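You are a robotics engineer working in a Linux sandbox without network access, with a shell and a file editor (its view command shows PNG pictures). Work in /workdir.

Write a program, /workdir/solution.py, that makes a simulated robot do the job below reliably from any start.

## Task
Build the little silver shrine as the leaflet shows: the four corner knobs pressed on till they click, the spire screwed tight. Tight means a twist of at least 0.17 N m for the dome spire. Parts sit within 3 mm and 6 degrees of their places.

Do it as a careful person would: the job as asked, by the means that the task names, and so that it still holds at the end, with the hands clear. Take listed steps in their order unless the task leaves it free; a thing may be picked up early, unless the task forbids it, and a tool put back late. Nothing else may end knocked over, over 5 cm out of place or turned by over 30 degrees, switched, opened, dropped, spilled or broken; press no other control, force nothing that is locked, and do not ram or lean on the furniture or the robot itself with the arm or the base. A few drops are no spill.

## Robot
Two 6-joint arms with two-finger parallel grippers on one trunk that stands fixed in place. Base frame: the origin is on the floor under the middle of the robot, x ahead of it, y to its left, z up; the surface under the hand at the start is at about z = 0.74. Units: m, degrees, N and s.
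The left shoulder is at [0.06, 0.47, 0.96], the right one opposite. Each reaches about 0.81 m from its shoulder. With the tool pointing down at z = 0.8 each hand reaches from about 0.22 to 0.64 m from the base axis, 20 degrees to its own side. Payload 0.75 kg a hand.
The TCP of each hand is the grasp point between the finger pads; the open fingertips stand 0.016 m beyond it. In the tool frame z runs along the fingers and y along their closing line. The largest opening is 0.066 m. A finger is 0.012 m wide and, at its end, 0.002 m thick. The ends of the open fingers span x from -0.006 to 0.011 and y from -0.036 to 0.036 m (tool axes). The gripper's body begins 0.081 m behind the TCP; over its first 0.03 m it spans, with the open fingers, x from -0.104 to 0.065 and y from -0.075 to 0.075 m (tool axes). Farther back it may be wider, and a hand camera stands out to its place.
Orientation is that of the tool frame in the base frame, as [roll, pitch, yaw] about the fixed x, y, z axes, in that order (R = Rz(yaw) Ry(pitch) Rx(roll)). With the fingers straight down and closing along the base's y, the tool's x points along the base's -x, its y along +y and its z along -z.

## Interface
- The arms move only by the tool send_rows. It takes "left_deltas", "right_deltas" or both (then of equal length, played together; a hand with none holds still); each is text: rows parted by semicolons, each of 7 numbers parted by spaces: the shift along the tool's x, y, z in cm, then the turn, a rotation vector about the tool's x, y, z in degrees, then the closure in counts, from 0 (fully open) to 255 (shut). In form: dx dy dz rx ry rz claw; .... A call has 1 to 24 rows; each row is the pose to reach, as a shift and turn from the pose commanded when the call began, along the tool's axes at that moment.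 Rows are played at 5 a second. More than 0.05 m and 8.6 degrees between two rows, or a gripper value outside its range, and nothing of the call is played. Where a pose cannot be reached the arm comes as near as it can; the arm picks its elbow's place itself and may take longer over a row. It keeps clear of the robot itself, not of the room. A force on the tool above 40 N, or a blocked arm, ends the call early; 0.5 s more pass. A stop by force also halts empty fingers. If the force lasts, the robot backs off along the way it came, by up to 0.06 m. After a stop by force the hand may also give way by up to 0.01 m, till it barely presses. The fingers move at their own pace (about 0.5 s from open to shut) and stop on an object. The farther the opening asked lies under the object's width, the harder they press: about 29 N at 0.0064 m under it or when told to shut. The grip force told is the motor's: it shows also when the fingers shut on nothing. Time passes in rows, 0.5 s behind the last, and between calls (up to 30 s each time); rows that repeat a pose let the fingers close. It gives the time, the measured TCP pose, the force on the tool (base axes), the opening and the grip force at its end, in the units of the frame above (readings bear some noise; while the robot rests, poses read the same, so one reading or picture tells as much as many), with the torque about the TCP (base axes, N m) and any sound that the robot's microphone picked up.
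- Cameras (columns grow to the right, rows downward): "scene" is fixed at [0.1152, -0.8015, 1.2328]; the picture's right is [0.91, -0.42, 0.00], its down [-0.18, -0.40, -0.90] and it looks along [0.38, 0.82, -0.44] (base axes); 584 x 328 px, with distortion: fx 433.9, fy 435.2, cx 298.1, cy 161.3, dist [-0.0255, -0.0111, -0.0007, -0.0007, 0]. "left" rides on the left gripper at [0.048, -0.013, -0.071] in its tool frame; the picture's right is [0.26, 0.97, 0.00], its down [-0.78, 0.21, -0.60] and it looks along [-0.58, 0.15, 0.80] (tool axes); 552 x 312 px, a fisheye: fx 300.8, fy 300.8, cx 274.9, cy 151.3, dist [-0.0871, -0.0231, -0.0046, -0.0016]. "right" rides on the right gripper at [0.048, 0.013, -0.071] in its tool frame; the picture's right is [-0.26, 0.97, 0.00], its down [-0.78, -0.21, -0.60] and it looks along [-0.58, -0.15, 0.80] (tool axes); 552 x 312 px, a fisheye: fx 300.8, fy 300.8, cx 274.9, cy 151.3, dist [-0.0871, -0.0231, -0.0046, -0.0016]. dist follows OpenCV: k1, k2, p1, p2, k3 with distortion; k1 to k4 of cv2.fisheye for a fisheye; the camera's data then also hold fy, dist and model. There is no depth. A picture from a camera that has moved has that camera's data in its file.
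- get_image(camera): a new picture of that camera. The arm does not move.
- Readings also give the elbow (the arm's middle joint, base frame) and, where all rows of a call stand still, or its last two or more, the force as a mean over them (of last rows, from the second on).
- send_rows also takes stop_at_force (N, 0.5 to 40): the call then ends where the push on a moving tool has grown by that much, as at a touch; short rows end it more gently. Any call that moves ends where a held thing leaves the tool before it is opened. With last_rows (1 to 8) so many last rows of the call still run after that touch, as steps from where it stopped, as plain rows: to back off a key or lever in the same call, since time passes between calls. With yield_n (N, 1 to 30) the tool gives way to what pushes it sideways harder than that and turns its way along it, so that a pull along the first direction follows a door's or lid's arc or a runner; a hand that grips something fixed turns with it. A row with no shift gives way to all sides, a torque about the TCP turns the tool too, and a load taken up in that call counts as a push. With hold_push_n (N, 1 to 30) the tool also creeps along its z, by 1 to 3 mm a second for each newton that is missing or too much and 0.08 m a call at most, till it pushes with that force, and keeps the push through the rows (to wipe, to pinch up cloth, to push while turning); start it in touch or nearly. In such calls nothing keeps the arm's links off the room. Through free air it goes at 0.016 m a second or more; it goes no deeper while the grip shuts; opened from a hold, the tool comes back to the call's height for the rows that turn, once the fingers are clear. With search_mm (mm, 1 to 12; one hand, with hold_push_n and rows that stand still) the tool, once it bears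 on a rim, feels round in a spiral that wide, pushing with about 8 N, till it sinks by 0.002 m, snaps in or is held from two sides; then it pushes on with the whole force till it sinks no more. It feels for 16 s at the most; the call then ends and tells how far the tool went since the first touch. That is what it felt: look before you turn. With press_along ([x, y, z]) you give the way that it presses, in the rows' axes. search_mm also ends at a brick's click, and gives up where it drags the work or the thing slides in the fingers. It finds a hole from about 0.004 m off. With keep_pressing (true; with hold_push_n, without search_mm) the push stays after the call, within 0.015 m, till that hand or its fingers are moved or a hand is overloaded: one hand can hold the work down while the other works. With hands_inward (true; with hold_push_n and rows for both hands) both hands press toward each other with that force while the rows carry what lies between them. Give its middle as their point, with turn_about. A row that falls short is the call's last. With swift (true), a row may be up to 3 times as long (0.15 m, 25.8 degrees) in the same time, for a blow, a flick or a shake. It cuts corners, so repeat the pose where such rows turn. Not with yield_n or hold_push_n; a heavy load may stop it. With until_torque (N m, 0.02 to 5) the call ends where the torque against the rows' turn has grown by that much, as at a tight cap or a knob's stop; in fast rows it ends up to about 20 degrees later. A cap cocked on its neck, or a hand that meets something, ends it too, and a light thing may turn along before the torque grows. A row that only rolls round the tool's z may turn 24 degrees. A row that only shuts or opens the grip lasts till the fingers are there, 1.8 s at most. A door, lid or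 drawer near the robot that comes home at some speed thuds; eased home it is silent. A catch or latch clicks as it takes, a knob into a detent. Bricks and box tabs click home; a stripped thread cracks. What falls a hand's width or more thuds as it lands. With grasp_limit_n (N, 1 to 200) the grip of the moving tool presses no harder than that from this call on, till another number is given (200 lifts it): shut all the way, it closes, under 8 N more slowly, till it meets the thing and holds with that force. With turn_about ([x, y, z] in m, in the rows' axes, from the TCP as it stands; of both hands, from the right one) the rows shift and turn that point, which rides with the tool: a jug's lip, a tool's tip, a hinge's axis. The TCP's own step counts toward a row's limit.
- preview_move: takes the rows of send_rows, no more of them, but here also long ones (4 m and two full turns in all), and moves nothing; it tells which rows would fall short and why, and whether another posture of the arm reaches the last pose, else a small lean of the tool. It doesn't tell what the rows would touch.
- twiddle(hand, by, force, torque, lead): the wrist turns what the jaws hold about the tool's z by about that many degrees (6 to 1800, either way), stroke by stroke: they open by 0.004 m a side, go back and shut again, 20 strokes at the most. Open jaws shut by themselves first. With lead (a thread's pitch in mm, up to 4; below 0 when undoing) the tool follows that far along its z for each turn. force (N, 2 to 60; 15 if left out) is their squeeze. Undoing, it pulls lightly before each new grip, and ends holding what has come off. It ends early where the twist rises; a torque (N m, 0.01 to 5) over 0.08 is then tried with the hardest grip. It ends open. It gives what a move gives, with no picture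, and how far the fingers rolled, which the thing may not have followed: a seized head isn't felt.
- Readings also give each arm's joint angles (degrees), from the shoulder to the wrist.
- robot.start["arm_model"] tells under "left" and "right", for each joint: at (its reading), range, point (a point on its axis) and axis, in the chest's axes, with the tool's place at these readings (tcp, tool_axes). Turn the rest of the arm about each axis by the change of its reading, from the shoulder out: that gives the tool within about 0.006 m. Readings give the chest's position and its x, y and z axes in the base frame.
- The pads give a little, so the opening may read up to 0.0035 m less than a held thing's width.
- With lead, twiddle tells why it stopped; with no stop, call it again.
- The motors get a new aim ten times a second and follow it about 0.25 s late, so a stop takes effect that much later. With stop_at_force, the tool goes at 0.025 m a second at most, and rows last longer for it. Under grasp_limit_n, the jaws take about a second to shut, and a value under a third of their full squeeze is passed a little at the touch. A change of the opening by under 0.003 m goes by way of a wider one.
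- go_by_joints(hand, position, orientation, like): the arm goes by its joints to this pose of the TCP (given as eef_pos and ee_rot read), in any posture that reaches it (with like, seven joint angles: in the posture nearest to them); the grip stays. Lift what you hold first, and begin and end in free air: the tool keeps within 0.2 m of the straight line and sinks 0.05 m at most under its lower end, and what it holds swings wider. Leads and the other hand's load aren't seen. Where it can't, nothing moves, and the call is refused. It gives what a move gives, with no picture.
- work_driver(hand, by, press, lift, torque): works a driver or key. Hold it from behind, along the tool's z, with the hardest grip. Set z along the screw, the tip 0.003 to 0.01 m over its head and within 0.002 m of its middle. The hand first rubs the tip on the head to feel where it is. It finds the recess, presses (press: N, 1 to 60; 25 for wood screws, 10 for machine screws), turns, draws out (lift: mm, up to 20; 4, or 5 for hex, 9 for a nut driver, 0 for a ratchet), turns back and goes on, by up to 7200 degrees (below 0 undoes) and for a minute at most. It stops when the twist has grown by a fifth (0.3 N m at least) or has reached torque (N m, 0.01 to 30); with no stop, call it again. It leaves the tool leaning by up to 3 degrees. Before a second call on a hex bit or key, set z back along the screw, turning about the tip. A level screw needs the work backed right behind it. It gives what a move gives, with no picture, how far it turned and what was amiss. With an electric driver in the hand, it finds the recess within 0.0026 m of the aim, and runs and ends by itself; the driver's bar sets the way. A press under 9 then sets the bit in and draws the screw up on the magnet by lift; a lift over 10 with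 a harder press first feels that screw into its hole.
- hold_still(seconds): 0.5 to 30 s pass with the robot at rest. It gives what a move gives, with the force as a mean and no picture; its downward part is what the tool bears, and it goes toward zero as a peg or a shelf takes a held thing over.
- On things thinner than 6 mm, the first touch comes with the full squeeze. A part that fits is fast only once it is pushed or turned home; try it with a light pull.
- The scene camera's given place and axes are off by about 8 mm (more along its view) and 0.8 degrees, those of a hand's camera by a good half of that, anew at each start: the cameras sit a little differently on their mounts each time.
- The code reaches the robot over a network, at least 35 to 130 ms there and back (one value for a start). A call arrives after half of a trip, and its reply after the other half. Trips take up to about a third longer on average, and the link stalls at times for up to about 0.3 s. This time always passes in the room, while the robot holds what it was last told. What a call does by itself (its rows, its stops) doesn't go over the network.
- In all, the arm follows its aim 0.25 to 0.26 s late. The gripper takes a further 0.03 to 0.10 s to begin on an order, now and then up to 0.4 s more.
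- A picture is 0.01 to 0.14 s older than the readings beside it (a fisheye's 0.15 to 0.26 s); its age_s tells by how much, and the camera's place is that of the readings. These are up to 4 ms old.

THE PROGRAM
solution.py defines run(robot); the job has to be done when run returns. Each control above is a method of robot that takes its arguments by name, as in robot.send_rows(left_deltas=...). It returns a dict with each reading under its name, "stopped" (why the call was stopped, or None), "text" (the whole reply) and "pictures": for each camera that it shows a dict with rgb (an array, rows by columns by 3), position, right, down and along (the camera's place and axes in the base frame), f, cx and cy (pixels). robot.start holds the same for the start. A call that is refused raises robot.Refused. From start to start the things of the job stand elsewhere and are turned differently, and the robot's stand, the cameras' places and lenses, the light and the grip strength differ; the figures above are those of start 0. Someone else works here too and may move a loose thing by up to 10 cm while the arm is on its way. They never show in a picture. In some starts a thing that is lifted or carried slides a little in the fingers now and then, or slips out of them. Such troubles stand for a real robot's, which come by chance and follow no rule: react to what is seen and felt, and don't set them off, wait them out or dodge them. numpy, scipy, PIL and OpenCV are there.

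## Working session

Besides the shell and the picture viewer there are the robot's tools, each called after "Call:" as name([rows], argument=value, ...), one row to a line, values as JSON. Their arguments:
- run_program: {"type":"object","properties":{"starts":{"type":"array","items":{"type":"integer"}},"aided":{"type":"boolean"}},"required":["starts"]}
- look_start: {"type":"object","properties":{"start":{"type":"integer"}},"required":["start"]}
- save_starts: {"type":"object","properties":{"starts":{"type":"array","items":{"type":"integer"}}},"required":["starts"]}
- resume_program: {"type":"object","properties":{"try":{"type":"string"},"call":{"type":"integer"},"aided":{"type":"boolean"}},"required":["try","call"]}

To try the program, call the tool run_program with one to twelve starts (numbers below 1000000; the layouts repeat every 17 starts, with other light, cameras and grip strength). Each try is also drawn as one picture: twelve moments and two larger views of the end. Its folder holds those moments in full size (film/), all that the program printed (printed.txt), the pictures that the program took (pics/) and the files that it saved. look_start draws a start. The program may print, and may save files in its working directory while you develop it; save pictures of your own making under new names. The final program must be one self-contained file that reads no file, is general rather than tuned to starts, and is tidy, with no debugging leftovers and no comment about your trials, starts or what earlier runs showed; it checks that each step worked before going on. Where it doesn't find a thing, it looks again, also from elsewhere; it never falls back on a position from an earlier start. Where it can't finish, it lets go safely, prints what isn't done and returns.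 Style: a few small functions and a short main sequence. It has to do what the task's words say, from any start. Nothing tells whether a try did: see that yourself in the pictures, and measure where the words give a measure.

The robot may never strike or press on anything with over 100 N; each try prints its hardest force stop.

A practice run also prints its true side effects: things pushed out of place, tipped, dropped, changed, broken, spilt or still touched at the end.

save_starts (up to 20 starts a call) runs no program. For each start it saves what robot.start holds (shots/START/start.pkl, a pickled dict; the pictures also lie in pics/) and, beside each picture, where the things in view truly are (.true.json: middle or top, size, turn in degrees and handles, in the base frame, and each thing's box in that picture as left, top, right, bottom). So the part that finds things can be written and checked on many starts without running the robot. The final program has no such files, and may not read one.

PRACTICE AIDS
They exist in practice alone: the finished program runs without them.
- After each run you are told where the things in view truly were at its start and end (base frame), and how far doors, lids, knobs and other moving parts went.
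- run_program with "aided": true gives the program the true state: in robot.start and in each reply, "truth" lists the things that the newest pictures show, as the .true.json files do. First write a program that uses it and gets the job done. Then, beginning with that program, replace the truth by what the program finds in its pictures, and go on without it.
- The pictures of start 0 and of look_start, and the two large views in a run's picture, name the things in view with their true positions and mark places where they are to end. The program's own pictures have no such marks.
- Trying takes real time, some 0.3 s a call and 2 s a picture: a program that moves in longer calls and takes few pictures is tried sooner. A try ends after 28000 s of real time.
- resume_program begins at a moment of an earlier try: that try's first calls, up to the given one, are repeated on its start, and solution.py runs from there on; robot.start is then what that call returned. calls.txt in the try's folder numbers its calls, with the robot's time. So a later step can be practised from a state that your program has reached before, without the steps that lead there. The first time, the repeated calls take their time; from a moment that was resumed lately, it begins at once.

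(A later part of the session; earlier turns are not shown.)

View /workdir/v/k57.png

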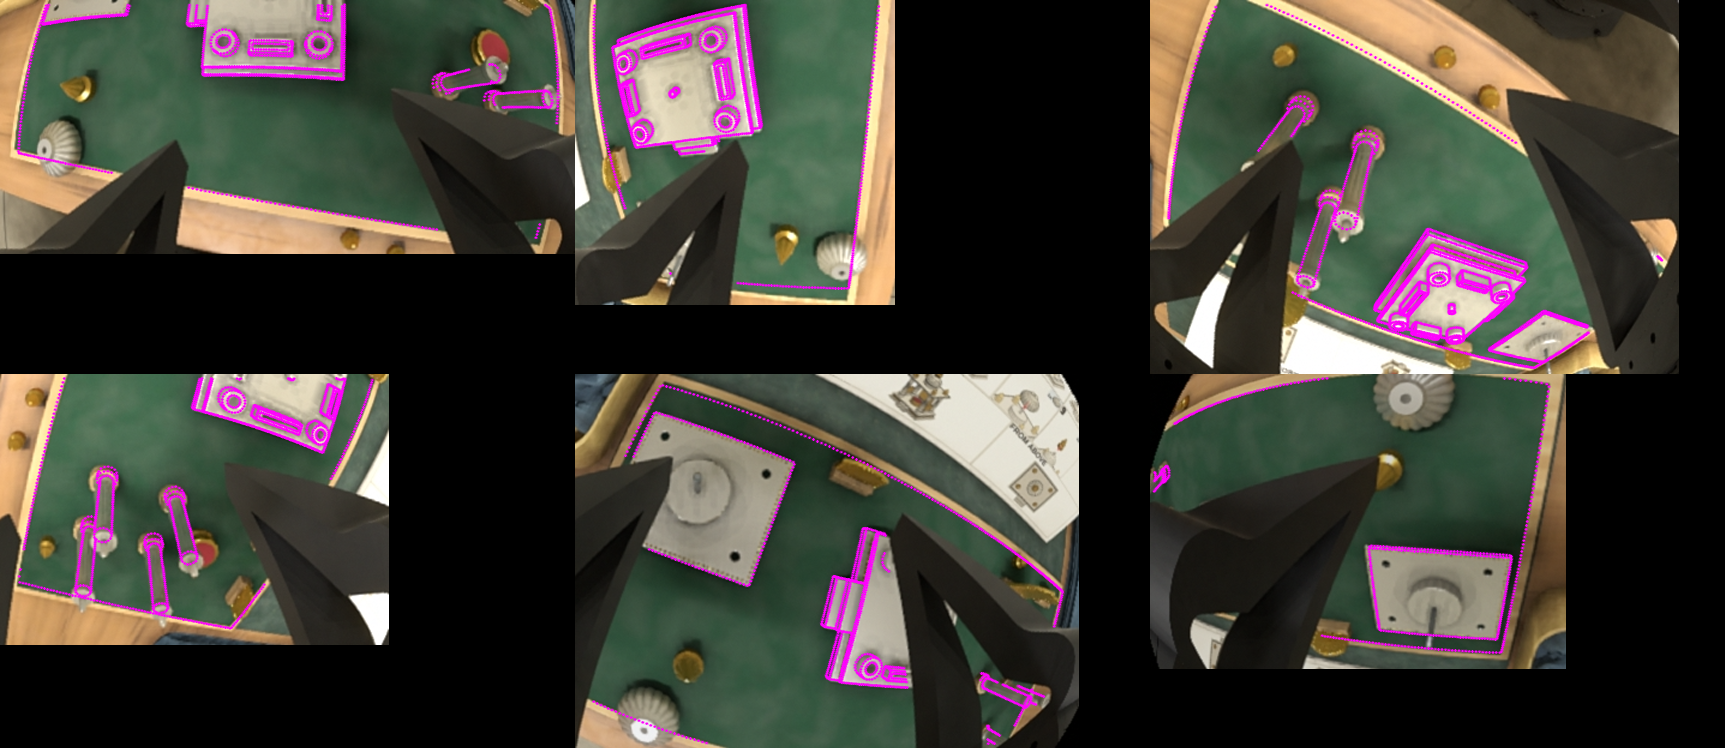

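```bash
cd /workdir; ls -la; wc -l *.py
```

```text
total 54664
drwxr-xr-x  7 agent agent     4096 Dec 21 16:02 .
drwxr-xr-x 22 root  root      4096 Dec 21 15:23 ..
-rw-r--r--  1 agent agent     1113 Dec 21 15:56 cam0.py
-rw-r--r--  1 agent agent      417 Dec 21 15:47 dry.py
-rw-r--r--  1 agent agent      841 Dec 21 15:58 finger.pkl
-rw-r--r--  1 agent agent     7732 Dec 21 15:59 fit0.py
-rw-r--r--  1 agent agent    51558 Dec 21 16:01 kin19.pkl
-rw-r--r--  1 agent agent    51558 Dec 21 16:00 kin3.pkl
-rw-r--r--  1 agent agent    51557 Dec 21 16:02 kin38.pkl
-rw-r--r--  1 agent agent    51558 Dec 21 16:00 kin57.pkl
-rw-r--r--  1 agent agent    51558 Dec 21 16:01 kin76.pkl
-rw-r--r--  1 agent agent    51557 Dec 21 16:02 kin95.pkl
-rw-r--r--  1 agent agent     1599 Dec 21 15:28 lib0.py
-rw-r--r--  1 agent agent     4381 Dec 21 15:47 lib1.py
-rw-r--r--  1 agent agent     3038 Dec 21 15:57 m_finger.py
-rw-r--r--  1 agent agent     1978 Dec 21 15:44 m_plinth.py
-rw-r--r--  1 agent agent      554 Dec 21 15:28 mont.py
drwxr-xr-x  2 agent agent     4096 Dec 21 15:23 pics
-rw-r--r--  1 agent agent 31733873 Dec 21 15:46 plinthV.pkl
drwxr-xr-x 16 agent agent     4096 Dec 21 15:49 runs
drwxr-xr-x 19 agent agent     4096 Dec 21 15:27 shots
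-rw-r--r--  1 agent agent      765 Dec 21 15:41 show.py
-rw-r--r--  1 agent agent     6046 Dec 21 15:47 solution.py
drwxr-xr-x  3 agent agent     4096 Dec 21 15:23 start0
-rw-r--r--  1 agent agent      761 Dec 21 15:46 t1.py
-rw-r--r--  1 agent agent     1534 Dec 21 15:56 t2.py
-rw-r--r--  1 agent agent      933 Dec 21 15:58 t3.py
-rw-r--r--  1 agent agent     1457 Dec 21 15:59 t4.py
-rw-r--r--  1 agent agent      635 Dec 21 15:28 tab.py
-rw-r--r--  1 agent agent 23808877 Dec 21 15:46 truecam.pkl
drwxr-xr-x  2 agent agent     4096 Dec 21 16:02 v
   19 cam0.py
    7 dry.py
  138 fit0.py
   24 lib0.py
   82 lib1.py
   53 m_finger.py
   31 m_plinth.py
   12 mont.py
   12 show.py
  111 solution.py
   12 t1.py
   21 t2.py
   13 t3.py
   20 t4.py
   11 tab.py
  566 total
```

```bash
cd /workdir; cat lib1.py; cat cam0.py
```

```text
import numpy as np, pickle, time
from scipy.spatial.transform import Rotation as Rot
np.set_printoptions(precision=3,suppress=True,linewidth=200)
def R_of(rpy): return Rot.from_euler('xyz',rpy,degrees=True).as_matrix()
def rotv(v): return Rot.from_rotvec(v).as_matrix()
def logR(R): return Rot.from_matrix(R).as_rotvec()
def down(yaw=0,tilt=0):
    return Rot.from_euler('z',yaw,degrees=True).as_matrix()@Rot.from_euler('y',-tilt,degrees=True).as_matrix()@np.diag([-1.,1,-1])
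J6=[0,1,3,4,5,6]
class Kin:
    def __init__(s,start,side):
        m=start['arm_model'][side];c=np.array([0,0,0.96])
        s.q0=np.radians(m['at'])[J6];s.pt=np.array(m['point'])[J6]+c;s.ax=np.array(m['axis'])[J6]
        s.ax/=np.linalg.norm(s.ax,axis=1)[:,None]
        s.tcp=np.array(m['tcp'])+c;s.R0=Rot.from_matrix(np.array(m['tool_axes']).T).as_matrix()
    def fk(s,q,jac=False):
        R=np.eye(3);t=np.zeros(3);A=[];P=[]
        for a,p,d in zip(s.ax,s.pt,q-s.q0):
            A.append(R@a);P.append(R@p+t)
            Q=rotv(a*d);t=t+R@(p-Q@p);R=R@Q
        p=R@s.tcp+t
        if jac: return p,R@s.R0,np.vstack([np.cross(A,p-np.array(P)).T,np.array(A).T])
        return p,R@s.R0
    def ik(s,p,R,q):
        q=np.array(q,float)
        for i in range(40):
            a,B,J=s.fk(q,True);e=np.r_[p-a,logR(R@B.T)]
            if abs(e).max()<1e-7:break
            d=np.linalg.solve(J.T@J+1e-6*np.eye(6),J.T@e);q+=d*min(1,0.4/abs(d).max())
        return q
class Arm:
    def __init__(s,robot,side,log):
        s.r=robot;s.side=side;s.last=robot.start;s.k=Kin(robot.start,side);s.log=log
        s.p=np.array(robot.start[side+'_eef_pos']);s.R=R_of(robot.start[side+'_ee_rot']);s.g=0
    def meas(s):
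        return np.array(s.last[s.side+'_eef_pos']),R_of(s.last[s.side+'_ee_rot'])
    def qm(s):
        return s.k.ik(*s.meas(),np.radians(s.last[s.side+'_joint angles'])[J6])
    def note(s,tag):
        q=s.qm();qc=s.k.ik(s.p,s.R,q)
        s.log.append(dict(tag=tag,side=s.side,q=q,qc=qc,p=s.p,R=s.R,r={k:v for k,v in s.last.items() if k!='pictures'}))
    def absolute(s,p,R):
        s.last=s.r.go_by_joints(hand=s.side,position=[float(v) for v in p],orientation=[float(v) for v in Rot.from_matrix(R).as_euler('xyz',degrees=True)])
        s.p,s.R=np.array(p,float),R;s.note('abs');return s.last
    def still(s,t):
        s.last=s.r.hold_still(seconds=t);s.note('still');return s.last
    def path(s,poses,g=None,tag='',**kw):
        g=s.g if g is None else g
        rows=[list(s.R.T@(p-s.p)*100)+list(np.degrees(logR(s.R.T@R))) for p,R in poses]
        txt=';'.join(' '.join('%.4f'%v for v in r[:6])+' %d'%g for r in rows)
        s.last=s.r.send_rows(**{s.side+'_deltas':txt},**kw)
        s.p,s.R=poses[-1];s.g=g;s.note(tag);return s.last
    def go(s,p,R=None,g=None,step=0.04,hold=0,tag='',**kw):
        p=np.array(p,float);R=s.R if R is None else R
        d=p-s.p;rv=logR(s.R.T@R)
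        n=int(max(1,np.ceil(np.linalg.norm(d)/step),np.ceil(np.degrees(np.linalg.norm(rv))/8)))
        if n+hold>24:
            s.go((p+s.p)/2,s.R@rotv(rv/2),g,step,**kw)
            return s.go(p,R,g,step,hold,tag,**kw)
        return s.path([(s.p+d*min(1,k/n),s.R@rotv(rv*min(1,k/n))) for k in range(1,n+hold+1)],g,tag,**kw)
LIM=np.radians([[-170,170],[-100,68],[6,174],[-170,170],[-100,122],[-168,168]])
def aim(yaw,lean=0,az=None):
    az=yaw if az is None else az
    a=np.radians(az);return rotv(np.radians(lean)*np.array([np.sin(a),-np.cos(a),0]))@down(yaw)
def solve(a,p,R):
    sg=1 if a.side=='right' else -1
    w=p-.2*R[:,2]-a.k.pt[1]
    if np.linalg.norm(w)>.602:return None
    for j5 in(0,2,-2):
        q=a.k.ik(p,R,[sg*np.arctan2(w[1],w[0]),.4,1.4,0,1.3,j5]);q[5]=(q[5]+np.pi)%(2*np.pi)-np.pi
        P,Q=a.k.fk(q)
        if np.linalg.norm(P-p)<1e-4 and np.linalg.norm(logR(Q.T@R))<1e-3 and (q>LIM[:,0]).all() and (q<LIM[:,1]).all() and q[4]>.25:return q
def jmove(a,q,g=None,tag='',hold=0,**kw):
    q0=a.k.ik(a.p,a.R,a.qm());n=1
    while True:
        P=[a.k.fk(q0+(q-q0)*k/n) for k in range(n+1)]
        if all(np.linalg.norm(x[0]-y[0])<.045 and np.linalg.norm(logR(x[1].T@y[1]))<.14 for x,y in zip(P,P[1:])):break
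        n+=1
    P=P[1:]+[P[-1]]*hold
    for k in range(0,len(P),24): a.path(P[k:k+24],g,tag,**kw)
    extra=[l for l in a.last['text'].split('\n') if not l.startswith(('left_','right_','chest','time','left j','right j'))]
    if extra:print(extra)
import numpy as np,cv2,pickle
from lib1 import *
def camR(p): return Rot.from_matrix(np.array([p['right'],p['down'],p['along']]).T).as_matrix()
def proj_c(p,X):
    X=np.asarray(X,float);r=np.hypot(X[...,0],X[...,1])+1e-12;th=np.arctan2(r,X[...,2]);k=p['dist'];t2=th*th
    d=th*(1+t2*(k[0]+t2*(k[1]+t2*(k[2]+t2*k[3]))))/r
    return np.stack([p['f']*X[...,0]*d+p['cx'],p['fy']*X[...,1]*d+p['cy']],-1)
def proj(p,X,R=None,t=None):
    R=camR(p) if R is None else R;t=p['position'] if t is None else t
    return proj_c(p,(X-t)@R)
def ortho(p,c,z,half,res,R=None,t=None):
    n=int(2*half/res);a=(np.arange(n)-n/2+.5)*res
    X=np.stack([c[0]-a[:,None]+0*a[None],c[1]-a[None]+0*a[:,None],np.full((n,n),z)],-1)
    uv=proj(p,X,R,t).astype(np.float32)
    return cv2.remap(p['rgb'],uv[...,0],uv[...,1],cv2.INTER_CUBIC)
def ray_c(p,uv):
    uv=np.asarray(uv,float);x=(uv[...,0]-p['cx'])/p['f'];y=(uv[...,1]-p['cy'])/p['fy'];d=np.hypot(x,y)+1e-12;k=p['dist'];th=d.copy()
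    for _ in range(20): t2=th*th;th=d/(1+t2*(k[0]+t2*(k[1]+t2*(k[2]+t2*k[3]))))
    return np.stack([np.sin(th)*x/d,np.sin(th)*y/d,np.cos(th)],-1)
```

```bash
cd /workdir; cat fit0.py; cat m_plinth.py; cat m_finger.py; cat show.py
```

```text
from cam0 import *
from scipy.spatial import ConvexHull
def ring(r,z,x=0,y=0,n=24):
    a=np.arange(n)*2*np.pi/n
    return np.c_[x+r*np.cos(a),y+r*np.sin(a),np.full(n,z)]
def rect(a,b,z,x=0,y=0):
    return np.array([[x-a,y-b,z],[x+a,y-b,z],[x+a,y+b,z],[x-a,y+b,z]],float)
def box(a,b,z0,z1,x=0,y=0): return np.vstack([rect(a,b,z0,x,y),rect(a,b,z1,x,y)])
def lathe(prof,x=0,y=0,n=24): return np.vstack([ring(max(r,.01),z,x,y,n) for r,z in prof])
class Shape:
    def __init__(s,solids,marks=(),step=2.0):
        E=[];s.planes=[];s.verts=[]
        for k,pts in enumerate(solids):
            h=ConvexHull(pts);eq=h.equations
            s.planes.append(np.unique(eq.round(5),axis=0)*[1,1,1,1e-3]);s.verts.append(pts[h.vertices]*1e-3)
            for i,tri in enumerate(h.simplices):
                for c,j in enumerate(h.neighbors[i]):
                    if j>i and eq[i,:3]@eq[j,:3]<0.99999:
                        a,b=np.delete(tri,c);E.append((pts[a],pts[b],eq[i,:3],eq[j,:3],eq[i,:3]@eq[j,:3]<0.85,k))
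        for k,loop in enumerate(marks):
            for a,b in zip(loop,np.roll(loop,1,0)): E.append((a,b,[0,0,1],[0,0,1],True,len(solids)+k))
        P=[];T=[];N1=[];N2=[];C=[];K=[];W=[]
        for a,b,n1,n2,c,k in E:
            L=np.linalg.norm(b-a)
            if L<0.05:continue
            n=max(1,int(round(L/step)))
            for t in (np.arange(n)+.5)/n:
                P.append(a+t*(b-a));T.append((b-a)/L);N1.append(n1);N2.append(n2);C.append(c);K.append(k);W.append(L/n/step)
        s.P=np.array(P)*1e-3;s.T,s.N1,s.N2,s.C,s.K,s.W=map(np.array,(T,N1,N2,C,K,W))
    def hides(s,eye,P):
        hid=np.zeros(len(P),bool);D=eye-P
        for pl in s.planes:
            d0=P@pl[:,:3].T+pl[:,3]+1e-4;dd=D@pl[:,:3].T
            with np.errstate(all='ignore'): t=-d0/dd
            lo=np.where(dd<0,t,0).max(1);hi=np.where(dd>0,t,1).min(1)
            hid|=np.maximum(lo,0)<hi
        return hid
    def seen(s,eye):
        D=eye-s.P;f1=(D*s.N1).sum(1)>0;f2=(D*s.N2).sum(1)>0
        i=np.nonzero((f1!=f2)|(s.C&f1))[0]
        return i[~s.hides(eye,s.P[i])]
def profiles(img,uv,n,reach,h=0.5):
    o=np.arange(-reach-1,reach+1.01,h);t=np.c_[-n[:,1],n[:,0]];acc=0
    for a in(-1,0,1):
        g=(uv[:,None]+o[None,:,None]*n[:,None]+a*t[:,None]).astype(np.float32)
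        acc=acc+cv2.remap(img,g[...,0],g[...,1],cv2.INTER_CUBIC,borderMode=cv2.BORDER_REPLICATE)/3
    k=int(1/h);g=np.linalg.norm(acc[:,k+1:-k+1 or None]-acc[:,k-1:-k-1],axis=2)
    return o[k:-k],g,acc[:,k:-k]
def match(img,uv,n,sig):
    o,g,c=profiles(img,uv,n,np.ceil(2.5*sig))
    pk=(g[:,1:-1]>=g[:,:-2])&(g[:,1:-1]>g[:,2:])
    sc=pk*np.sqrt(g[:,1:-1])*np.exp(-.5*(o[1:-1]/sig)**2)
    j=sc.argmax(1)+1;i=np.arange(len(j));a,b,c=g[i,j-1],g[i,j],g[i,j+1]
    d=o[j]+.5*.5*(a-c)/np.minimum(a-2*b+c,-1e-6)
    return d,(sc.max(1)>0)*b*b/(b*b+12**2)
def fingermask(p):
    im=p['rgb'].astype(float);mx=im.max(2);mn=im.min(2)
    m=((mx<85)&(im[...,1]-im[...,0]<6)).astype(np.uint8)
    m=cv2.morphologyEx(m,cv2.MORPH_OPEN,np.ones((7,7)))
    return cv2.dilate(m,np.ones((9,9)))>0
def contour(p,sh,R,t,mask=None):
    "R,t: part in camera"
    i=sh.seen(-R.T@t);X=sh.P[i]@R.T+t;uv=proj_c(p,X);d=proj_c(p,X+1e-4*sh.T[i]@R.T)-uv
    n=np.c_[d[:,1],-d[:,0]];n/=np.linalg.norm(n,axis=1)[:,None]+1e-12
    H,W=p['rgb'].shape[:2];ok=(uv[:,0]>3)&(uv[:,0]<W-4)&(uv[:,1]>3)&(uv[:,1]<H-4)
    if mask is not None: ok[ok]=~mask[uv[ok,1].round().astype(int),uv[ok,0].round().astype(int)]
    return i[ok],uv[ok],n[ok]
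def fit(p,sh,R,t,sigs=(8,8,5,5,3,3,2,2,1.2,1.2,1.2),prior=(.02,.1),mask=None):
    img=p['rgb'].astype(np.float32);R0,t0=R,t;L=np.diag([prior[0]**-2]*3+[prior[1]**-2]*3)
    for sg in sigs:
        i,uv,n=contour(p,sh,R,t,mask)
        if len(i)<10:return R,t,0,0
        d,w=match(img,uv,n,sg);w=w*sh.W[i];X=sh.P[i]@R.T
        J=np.stack([((proj_c(p,X+t+1e-5*(e[:3]+np.cross(e[3:],X)))-uv)*n).sum(1)/1e-5 for e in np.eye(6)],1)
        x=np.zeros(6);x0=np.r_[t0-t,logR(R0@R.T)]
        for _ in range(5):
            r=d-J@x;ww=w/(1+(r/(.5*sg))**2)**2
            x=np.linalg.solve(J.T@(J*ww[:,None])+L*sg**2,J.T@(ww*d)+L@x0*sg**2)
        t=t+x[:3];R=rotv(x[3:])@R
    return R,t,(w*(abs(r)<.7)).sum()/sh.W[i].sum(),len(i)
def draw(p,items,sc=3,mask=None,pad=15):
    U=[contour(p,sh,R,t,mask)[1] for sh,R,t in items];A=np.vstack(U)
    x0,y0=np.maximum(A.min(0)-pad,0).astype(int);x1,y1=(A.max(0)+pad).astype(int)
    im=cv2.resize(p['rgb'][y0:y1,x0:x1,::-1],None,fx=sc,fy=sc,interpolation=cv2.INTER_CUBIC)
    for u in A: cv2.circle(im,tuple(((u-[x0,y0]+.5)*sc*4-2).astype(int)),3,(255,0,255),-1,cv2.LINE_AA,2)
    return im
def sheet(ims,cols,f='v/a.png'):
    h=max(i.shape[0] for i in ims);w=max(i.shape[1] for i in ims);rows=(len(ims)+cols-1)//cols
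    M=np.zeros((rows*h,cols*w,3),np.uint8)
    for k,i in enumerate(ims): M[k//cols*h:k//cols*h+i.shape[0],k%cols*w:k%cols*w+i.shape[1]]=i
    cv2.imwrite(f,M)
def incam(p,Rw,tw): C=camR(p);return C.T@Rw,C.T@(tw-p['position'])
def rz(d): return rotv(np.array([0,0,np.radians(d)]))
def bundle(make,D,views,free,iters=6,sig=1.5,fixpose=False):
    "views: list of [p,R,t,mask]"
    for it in range(iters):
        sh=make(D)
        if not fixpose:
            for v in views: v[1],v[2],q,n=fit(v[0],sh,v[1],v[2],(sig,1.2),mask=v[3])
        dP=[]
        from scipy.spatial import cKDTree
        for k in free:
            s2=make({**D,k:D[k]+.02});j=cKDTree(np.c_[s2.P,s2.K]).query(np.c_[sh.P,sh.K])[1];d=s2.P[j]-sh.P
            d-=(d*sh.T).sum(1)[:,None]*sh.T;d[np.linalg.norm(d,axis=1)>6e-5]=0;dP.append(d/.02)
        H=np.eye(len(free))*.3;b=np.zeros(len(free))
        for p,R,t,mask in views:
            i,uv,n=contour(p,sh,R,t,mask);d,w=match(p['rgb'].astype(np.float32),uv,n,sig);w=w*sh.W[i]/(1+(d/sig)**2)**2;X=sh.P[i]@R.T
            J=np.stack([((proj_c(p,X+t+1e-5*(e[:3]+np.cross(e[3:],X)))-uv)*n).sum(1)/1e-5 for e in np.eye(6)],1)
            G=np.stack([((proj_c(p,X+t+.01*q[i]@R.T)-uv)*n).sum(1)/.01 for q in dP],1)
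            if not fixpose:
                S=np.linalg.solve(J.T@(J*w[:,None])+np.eye(6)*1,(J*w[:,None]).T);G=G-J@(S@G);d=d-J@(S@d)
            H+=G.T@(G*w[:,None]);b+=G.T@(w*d)
        x=np.linalg.solve(H,b)
        for k,v in zip(free,x):D[k]+=float(np.clip(v,-1,1))
    print({k:round(D[k],2) for k in free});return D
import copy,json
def merge(items):
    s=copy.copy(items[0][0]);s.planes=[];k=0;K=[]
    for a in('P','T','N1','N2'):setattr(s,a,np.vstack([getattr(h,a)@R.T+(t if a=='P' else 0) for h,R,t in items]))
    for a in('C','W'):setattr(s,a,np.concatenate([getattr(h,a) for h,R,t in items]))
    for h,R,t in items:
        K.append(h.K+k);k+=100
        for pl in h.planes: n=pl[:,:3]@R.T;s.planes.append(np.c_[n,pl[:,3]-n@t])
    s.K=np.concatenate(K);return s
def truth(start):
    th={}
    for c in ['scene','left','right']:
        for t in json.load(open(f'shots/{start%17}/pics/000_{c}.true.json'))['things']: th[(t['name'],tuple(t['centre']))]=t
    return [th[k] for k in sorted(th)]
def coarse2(p,sh,R,t,mask,reach=30):
    g=cv2.GaussianBlur(p['rgb'].astype(np.float32),(0,0),1.5);g=g.mean(2)+g[...,0]-g[...,1]
    gx,gy=cv2.Sobel(g,-1,1,0),cv2.Sobel(g,-1,0,1);gx[mask]=0;gy[mask]=0;best=(-1,)
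    i=contour(p,sh,R,t)[0][::2];X=sh.P[i]@R.T+t;n=contour(p,sh,R,t)[2][::2];w=sh.W[i];r=np.arange(-reach,reach+1,3)/300
    for roll in np.radians([-3,-1.5,0,1.5,3]):
        Q=Rot.from_rotvec(np.stack(np.broadcast_arrays(r[:,None],r[None],roll),-1).reshape(-1,3)).as_matrix()
        u=np.clip(proj_c(p,X@Q.transpose(0,2,1)).round().astype(int),0,[551,311]);s=np.sqrt(abs(gx[u[...,1],u[...,0]]*n[:,0]+gy[u[...,1],u[...,0]]*n[:,1]))@w
        if s.max()>best[0]:best=(s.max(),Q[s.argmax()])
    return best[1]@R,best[1]@t
from fit0 import *
D=dict(a0=70,b0=60,z0=8,a1=62,b1=52,z1=21,a2=65,b2=55,z2=28,sx=48,sy=38,sr=10,si=5,zt=38,bx=24,by=41,bw=5,biw=2.5,bix=21.5,rx=53,rl=17.5,ril=15,ry=0,py=-4,pr=3,pz=36,stx=22,sty=78,stz=9,sty2=68,stz2=18,zs=38)
def plinth(D):
    globals().update(D)
    S=[box(a0,b0,0,z0),box(a1,b1,z0,z1),box(a2,b2,z1,z2),box(stx,(sty-50)/2,0,stz,0,-(sty+50)/2),box(stx,(sty2-50)/2,stz,stz2,0,-(sty2+50)/2),lathe([(pr,z2),(pr,pz)],0,py,16),box(bx,bw,z2,zs,0,by)]
    M=[rect(bix,biw,zs,0,by)]
    for x in(-1,1):
        S.append(box(bw,rl,z2,zs,x*rx,ry));M.append(rect(biw,ril,zs,x*rx,ry))
        for y in(-1,1): S.append(lathe([(sr,z2),(sr,zt)],x*sx,y*sy));M.append(ring(si,zt,x*sx,y*sy,16))
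    return Shape(S,M)
def coarse(p,sh,R,t,mask,reach=25):
    i,uv,n=contour(p,sh,R,t,mask);g=cv2.GaussianBlur(p['rgb'].astype(np.float32).mean(2),(0,0),1.5)
    gx,gy=cv2.Sobel(g,-1,1,0),cv2.Sobel(g,-1,0,1);best=(-1,)
    for dx in range(-reach,reach+1,2):
        for dy in range(-reach,reach+1,2):
            u=np.clip((uv+[dx,dy]).round().astype(int),0,[551,311]);s=np.sqrt(abs(gx[u[:,1],u[:,0]]*n[:,0]+gy[u[:,1],u[:,0]]*n[:,1])).sum()
            if s>best[0]:best=(s,dx,dy)
    Q=rotv(np.array([-best[2],best[1],0])/300.);return Q@R,Q@t
if __name__=='__main__':
    sh=plinth(D);V=[]
    for run,ks in(('3',list(range(23))+[40]),('20',range(11)),('54',range(11))):
        L,P=pickle.load(open(f'runs/005_start{run}/log.pkl','rb'))
        for k in ks:
            p=P[k];m=fingermask(p);R,t=incam(p,rz(-90),np.array([.445,-.15,.752]));R,t=coarse(p,sh,R,t,m)
            R,t,q,n=fit(p,sh,R,t,mask=m);print(run,k,round(q,2),n,end=' | ')
            if q>.3 and n>150:V.append([p,R,t,m])
    print(len(V))
    free=[k for k in D if k not in('a0','zt')]
    D=bundle(plinth,D,V,free,8,2.5);D=bundle(plinth,D,V,free,6,1.2);sh=plinth(D)
    pickle.dump((D,V),open('plinthV.pkl','wb'))
    sheet([draw(v[0],[(sh,v[1],v[2])],2.5,v[3]) for v in [V[i] for i in(1,9,13,14,17,19)]],3)
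from fit0 import *
from scipy.optimize import least_squares
def mount(side):
    s=1 if side=='right' else -1
    C=np.array([[-.2565*s,.9665,0],[-.7758,-.2058*s,-.5965],[-.5765,-.153*s,.8026]]).T
    return Rot.from_matrix(C).as_matrix(),np.array([.048,.013*s,-.071])
def wedge(d,s,w):
    xt0,xt1,tt,xb0,xb1,tb,yi,xo0,xo1,yb=d
    V=np.array([[xt0,yi,16],[xt1,yi,16],[xt1,tt,16],[xt0,tt,16],[xb0,yb,-32],[xb1,yb,-32],[xo1,tb,-32],[xo0,tb,-32]])*1e-3
    V[:,1]=s*(V[:,1]+w/2);return V
EDG=[(0,1),(1,2),(2,3),(3,0),(0,4),(1,5),(2,6),(3,7)]
def samples(d,s,w,p,C,c):
    V=wedge(d,s,w);X=(V-c)@C;h=ConvexHull(X[:,:2]/X[:,2:]).vertices;S={(a,b) for a,b in zip(h,np.roll(h,1))};out=[]
    for a,b in EDG:
        if (a,b) in S or (b,a) in S:
            n=int(np.linalg.norm(V[a]-V[b])/.001)
            out+=[(a,b,t) for t in (np.arange(n)+.5)/n] if n else []
    return np.array(out)
def pts(S,d,s,w,p,C,c):
    V=wedge(d,s,w);a,b,t=S[:,0].astype(int),S[:,1].astype(int),S[:,2:];X=V[a]*(1-t)+V[b]*t
    return proj_c(p,(X-c)@C),proj_c(p,(X+(V[b]-V[a])*.01-c)@C)
G=[]
for run in(3,19,38,57,76,95):
    L,P=pickle.load(open(f'runs/006_start{run}/log.pkl','rb'))
    G.append([P[k] for k in(0,1,2,3)]);G.append([P[k] for k in(47,48,49,50)])
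p=G[0][0];R=np.mean([q['tcp'][1].T@camR(q) for q in P[:47]],0);print(R.T.round(4),np.mean([q['tcp'][1].T@(q['position']-q['tcp'][0]) for q in P[:47]],0)*1e3)
R=np.mean([q['tcp'][1].T@camR(q) for q in P[47:]],0);print(R.T.round(4),np.mean([q['tcp'][1].T@(q['position']-q['tcp'][0]) for q in P[47:]],0)*1e3)
d=np.array([-5,5,1.5,-15,15,23,0,-15,15,0.]);M=np.zeros((len(G),6))
def cam(g,m):
    C,c=mount(G[g][0]['side']);return rotv(m[3:]*1e-2)@C,c+m[:3]*1e-3
for sig in(14,12,10,8,6,4,3,2,1.5,1.2):
    obs=[]
    for g in range(len(G)):
        for p in G[g]:
            for s in(-1,1):
                C,c=cam(g,M[g]);S=samples(d,s,p['w'],p,C,c);uv,u2=pts(S,d,s,p['w'],p,C,c);t=u2-uv;n=np.c_[t[:,1],-t[:,0]];n/=np.linalg.norm(n,axis=1)[:,None]
                ok=(uv[:,1]<305)&(uv[:,0]<540);S,uv,n=S[ok],uv[ok],n[ok]
                e,w=match(np.minimum(p['rgb'],255).astype(np.float32),uv,n,sig);obs.append((g,p,s,S,uv+e[:,None]*n,n,np.sqrt(w)))
    def res(x):
        d=x[:10];M=x[10:].reshape(-1,6);r=[]
        for g,p,s,S,u,n,w in obs: r.append(((pts(S,d,s,p['w'],p,*cam(g,M[g]))[0]-u)*n).sum(1)*w)
        return np.concatenate(r+[(M/[3,3,3,.4,.4,.4]).ravel()*3,[(d[3]-d[7])*3,(d[4]-d[8])*3]])
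    x=least_squares(res,np.r_[d,M.ravel()],loss='cauchy',f_scale=sig/2,max_nfev=4).x;d=x[:10];M=x[10:].reshape(-1,6)
    print(sig,d.round(2),np.median(abs(res(x))))
print(M.round(2),M.mean(0))
ims=[]
for g in(0,3,4,7):
    p=G[g][1];im=cv2.resize(p['rgb'][50:,70:490,::-1],None,fx=2,fy=2,interpolation=cv2.INTER_CUBIC)
    for s in(-1,1):
        C,c=cam(g,M[g]);S=samples(d,s,p['w'],p,C,c)
        for u in pts(S,d,s,p['w'],p,C,c)[0]:cv2.circle(im,tuple(((u-[70,50]+.5)*8-2).astype(int)),4,(255,0,255),-1,cv2.LINE_AA,2)
    ims.append(im)
sheet(ims,2);pickle.dump((d,M),open('finger.pkl','wb'))
import sys,pickle,cv2,numpy as np
# show.py run cols scale idx...   (pics from log.pkl)
d=pickle.load(open(f'runs/{sys.argv[1]}/log.pkl','rb'));P=d[1]
cols,sc=int(sys.argv[2]),float(sys.argv[3]);ims=[]
for k in sys.argv[4:]:
    k=k.split(':');i=P[int(k[0])]['rgb'][:,:,::-1].copy()
    if len(k)>1: x0,y0,x1,y1=map(int,k[1].split(','));i=i[y0:y1,x0:x1]
    i=cv2.resize(i,None,fx=sc,fy=sc,interpolation=cv2.INTER_CUBIC);cv2.putText(i,k[0]+' '+str(P[int(k[0])].get('tag','')),(3,14),0,0.5,(0,255,255),1);ims.append(i)
h=max(i.shape[0] for i in ims);w=max(i.shape[1] for i in ims);rows=(len(ims)+cols-1)//cols
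M=np.zeros((rows*h,cols*w,3),np.uint8)
for k,i in enumerate(ims): M[k//cols*h:k//cols*h+i.shape[0],k%cols*w:k%cols*w+i.shape[1]]=i
cv2.imwrite('v/a.png',M)
```

View /workdir/start0/pics/000_scene.png

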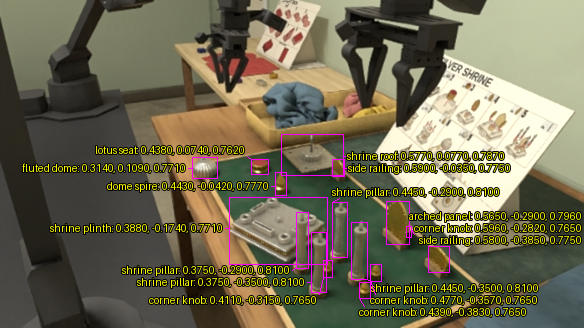

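View /workdir/start0/pics/000_right.png

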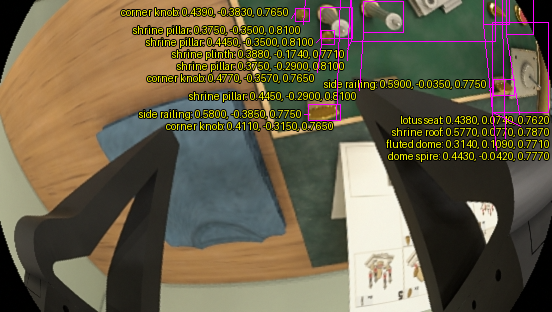

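```bash
cd /workdir; cat t4.py; sed -n 83,200p solution.py; cat shots/0/pics/000_scene.true.json | head -c 2500; ls runs; ls runs/006_start3
```

```text
from m_plinth import *
import sys
D.update(b0=60,z0=8,a1=60,b1=50,z1=22,a2=66,b2=56,z2=26,sx=47,sy=37,sr=10.2,si=5.6,zs=38,rx=51.5,by=41,ry=0,bx=23.4,biw=2.4,bix=21,rl=16.3,ril=13.9,py=-4.5,pz=35,stz=10)
pl=plinth(D);pil=Shape([lathe([(6.5,14),(6.5,100)],n=16),lathe([(9.5,0),(9.5,10)],n=16)],step=3)
roof=Shape([box(66,56,0,4)],step=3);felt=Shape([],[rect(150,310,0)],step=4)
for run in map(int,sys.argv[1:]):
    T=truth(run);it=[];px=np.mean([t['centre'] for t in T if 'pillar' in t['name']],0);o=np.array([px[0]+.05,px[1]+.17,.752])
    it.append((felt,np.eye(3),np.zeros(3)))
    for t in T:
        c=np.array([*t['centre'][:2],.752])-o;R=rz(t['yaw'])
        if 'plinth' in t['name']:it.append((pl,R,c+R@[0,.009,0]))
        if 'pillar' in t['name']:it.append((pil,R,c))
        if 'roof' in t['name']:it.append((roof,R,c))
    sh=merge(it);L,P=pickle.load(open(f'runs/006_start{run}/log.pkl','rb'));out=[];ims=[]
    for p in P[7:47]+P[54:74]:
        m=fingermask(p);R,t=incam(p,np.eye(3),o);R,t=coarse2(p,sh,R,t,m);R,t,q,n=fit(p,sh,R,t,mask=m)
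        C=R.T;c=o-C@t;out.append(({k:v for k,v in p.items() if k!='rgb'},C,c,q,n))
        if len(out)%10==3:ims.append(draw(p,[(sh,R,t)],1.2,m))
    sheet(ims,3,f'v/k{run}.png');pickle.dump(out,open(f'kin{run}.pkl','wb'))
    E=np.array([np.degrees(logR(C@camR(p).T)) for p,C,c,q,n in out]);print(run,np.round([x[3] for x in out],2),np.median(E[:40],0),E[:40].std(0),np.median(E[40:],0),E[40:].std(0))
def run(robot):
    log=[];t0=time.time();pics=[];rng=np.random.default_rng(1)
    A=Arm(robot,'right',log);B=Arm(robot,'left',log)
    def pic(a,tag,still=True):
        if still:a.still(0.5)
        r=robot.get_image(camera=a.side);p=r['pictures'][a.side];p['tag']=tag;p['side']=a.side;p['q']=a.qm();p['tcp']=a.meas();p['w']=a.last[a.side+'_gripper_width'];pics.append(p)
    B.absolute([0.3,0.35,1.05],down())
    A.absolute([0.42,-0.25,1.0],down(0,0))
    for a,n,lo,hi in((A,40,[.3,-.5,.93],[.56,.05,1.02]),(B,20,[.3,-.05,.93],[.55,.2,1.02])):
        sg=1 if a is A else -1
        jmove(a,solve(a,np.array([.5,-.2*sg-(.03 if sg<0 else 0)*1,.97]),aim(10*sg,25)))
        for g in (0,60,128,190,230,255,0):
            a.go(a.p,g=g,hold=4);pic(a,'fingers',False)
        poses=[]
        while len(poses)<n:
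            p=rng.uniform(lo,hi);az=sg*rng.uniform(-30,90);q=solve(a,p,aim(az+rng.choice([0,0,60,-60,120,180]),rng.choice([0,0,15,30,40]),az))
            if q is None:continue
            P,R=a.k.fk(q);v=R@[-.58,-.15*sg,.8];c=P+R@[.048,0,-.071]
            if v[2]>-.5:continue
            h=c+v*(c[2]-.752)/-v[2]
            if .3<h[0]<.6 and -.45<h[1]<.15:poses.append(q)
        poses.sort(key=lambda q:q[5])
        for q in poses: jmove(a,q,tag='cal');pic(a,'cal')
        if a is A: jmove(a,solve(a,np.array([.3,-.45,1.05]),aim(0)))
    jmove(B,solve(B,np.array([.36,.1,1.1]),aim(-60,55,-75)))
    for yaw in(45,0,-45,-90,90,135):
        jmove(A,solve(A,np.array([.4,-.17,.97]),aim(yaw)));pic(B,'hand');pics[-1]['other']=A.meas();pics[-1]['oq']=A.qm()
    print(time.time()-t0,A.last['time_s'])
    pickle.dump((log,pics),open('log.pkl','wb'))
{"time_s": 0.0, "things": [{"name": "shrine plinth", "centre": [0.388, -0.174, 0.771], "size": [0.14, 0.138, 0.038], "yaw": 116.0, "tilt": 0, "foot_top_z": [0.752, 0.79], "box": [229, 197, 327, 264]}, {"name": "lotus seat", "centre": [0.438, 0.074, 0.762], "size": [0.042, 0.042, 0.02], "yaw": -141.0, "tilt": 0, "foot_top_z": [0.752, 0.772], "box": [251, 159, 268, 174]}, {"name": "arched panel", "centre": [0.565, -0.29, 0.796], "size": [0.058, 0.004, 0.087], "yaw": -90.0, "tilt": 0, "foot_top_z": [0.753, 0.84], "box": [386, 201, 409, 244]}, {"name": "side railing", "centre": [0.58, -0.385, 0.775], "size": [0.044, 0.004, 0.045], "yaw": -90.0, "tilt": 0, "foot_top_z": [0.753, 0.798], "box": [428, 246, 449, 272]}, {"name": "side railing", "centre": [0.59, -0.035, 0.775], "size": [0.044, 0.004, 0.045], "yaw": -90.0, "tilt": 0, "foot_top_z": [0.753, 0.798], "box": [332, 159, 344, 176]}, {"name": "shrine pillar", "centre": [0.375, -0.29, 0.81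], "size": [0.019, 0.019, 0.114], "yaw": -90.0, "tilt": 0, "foot_top_z": [0.753, 0.867], "box": [296, 212, 308, 268]}, {"name": "shrine pillar", "centre": [0.375, -0.35, 0.81], "size": [0.019, 0.019, 0.114], "yaw": -90.0, "tilt": 0, "foot_top_z": [0.753, 0.867], "box": [311, 232, 326, 292]}, {"name": "shrine pillar", "centre": [0.445, -0.29, 0.81], "size": [0.019, 0.019, 0.114], "yaw": -90.0, "tilt": 0, "foot_top_z": [0.753, 0.867], "box": [332, 202, 347, 257]}, {"name": "shrine pillar", "centre": [0.445, -0.35, 0.81], "size": [0.019, 0.019, 0.114], "yaw": -90.0, "tilt": 0, "foot_top_z": [0.753, 0.867], "box": [351, 222, 367, 279]}, {"name": "shrine roof", "centre": [0.577, 0.077, 0.787], "size": [0.132, 0.112, 0.069], "yaw": -91.0, "tilt": 0, "foot_top_z": [0.752, 0.821], "box": [281, 134, 343, 175]}, {"name": "fluted dome", "centre": [0.314, 0.109, 0.771], "size": [0.055, 0.055, 0.038], "yaw": -149.0, "tilt": 0, "foot_top_z": [0.752, 0.79], "box": [192, 157, 217, 178]}, {"name": "corner knob", "centre": [0.477, -0.357, 0.765], "size": [0.016, 0.016, 0.027], "yaw": -80.0, "tilt": 0, "foot_top_z": [0.752, 0.779], "box": [370, 264, 381, 281]}, {"name": "corner knob", "centre": [0.411, -0.315, 0.765], "size": [0.016, 0.016, 0.027], "yaw": -46.0, "tilt": 0, "foot_top_z": [0.752, 0.779], "box": [323, 260, 332, 277]}, {"name": "corner knob", "centre": [0.439, -0.383, 0.765], "size": [0.016, 0.016, 0.027], "yaw": 126.0, "tilt": 0, "foot_top_z": [0.752, 0.779], "box": [359, 282, 370, 298]}, {"name": "corner knob", "centre": [0.596, 002_start1
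003_start3
004_start20
004_start3
005_start20
005_start3
005_start37
005_start54
006_start19
006_start3
006_start38
006_start57
006_start76
006_start95
calls.txt
film
film.png
log.pkl
pics
printed.txt
solution.py
```

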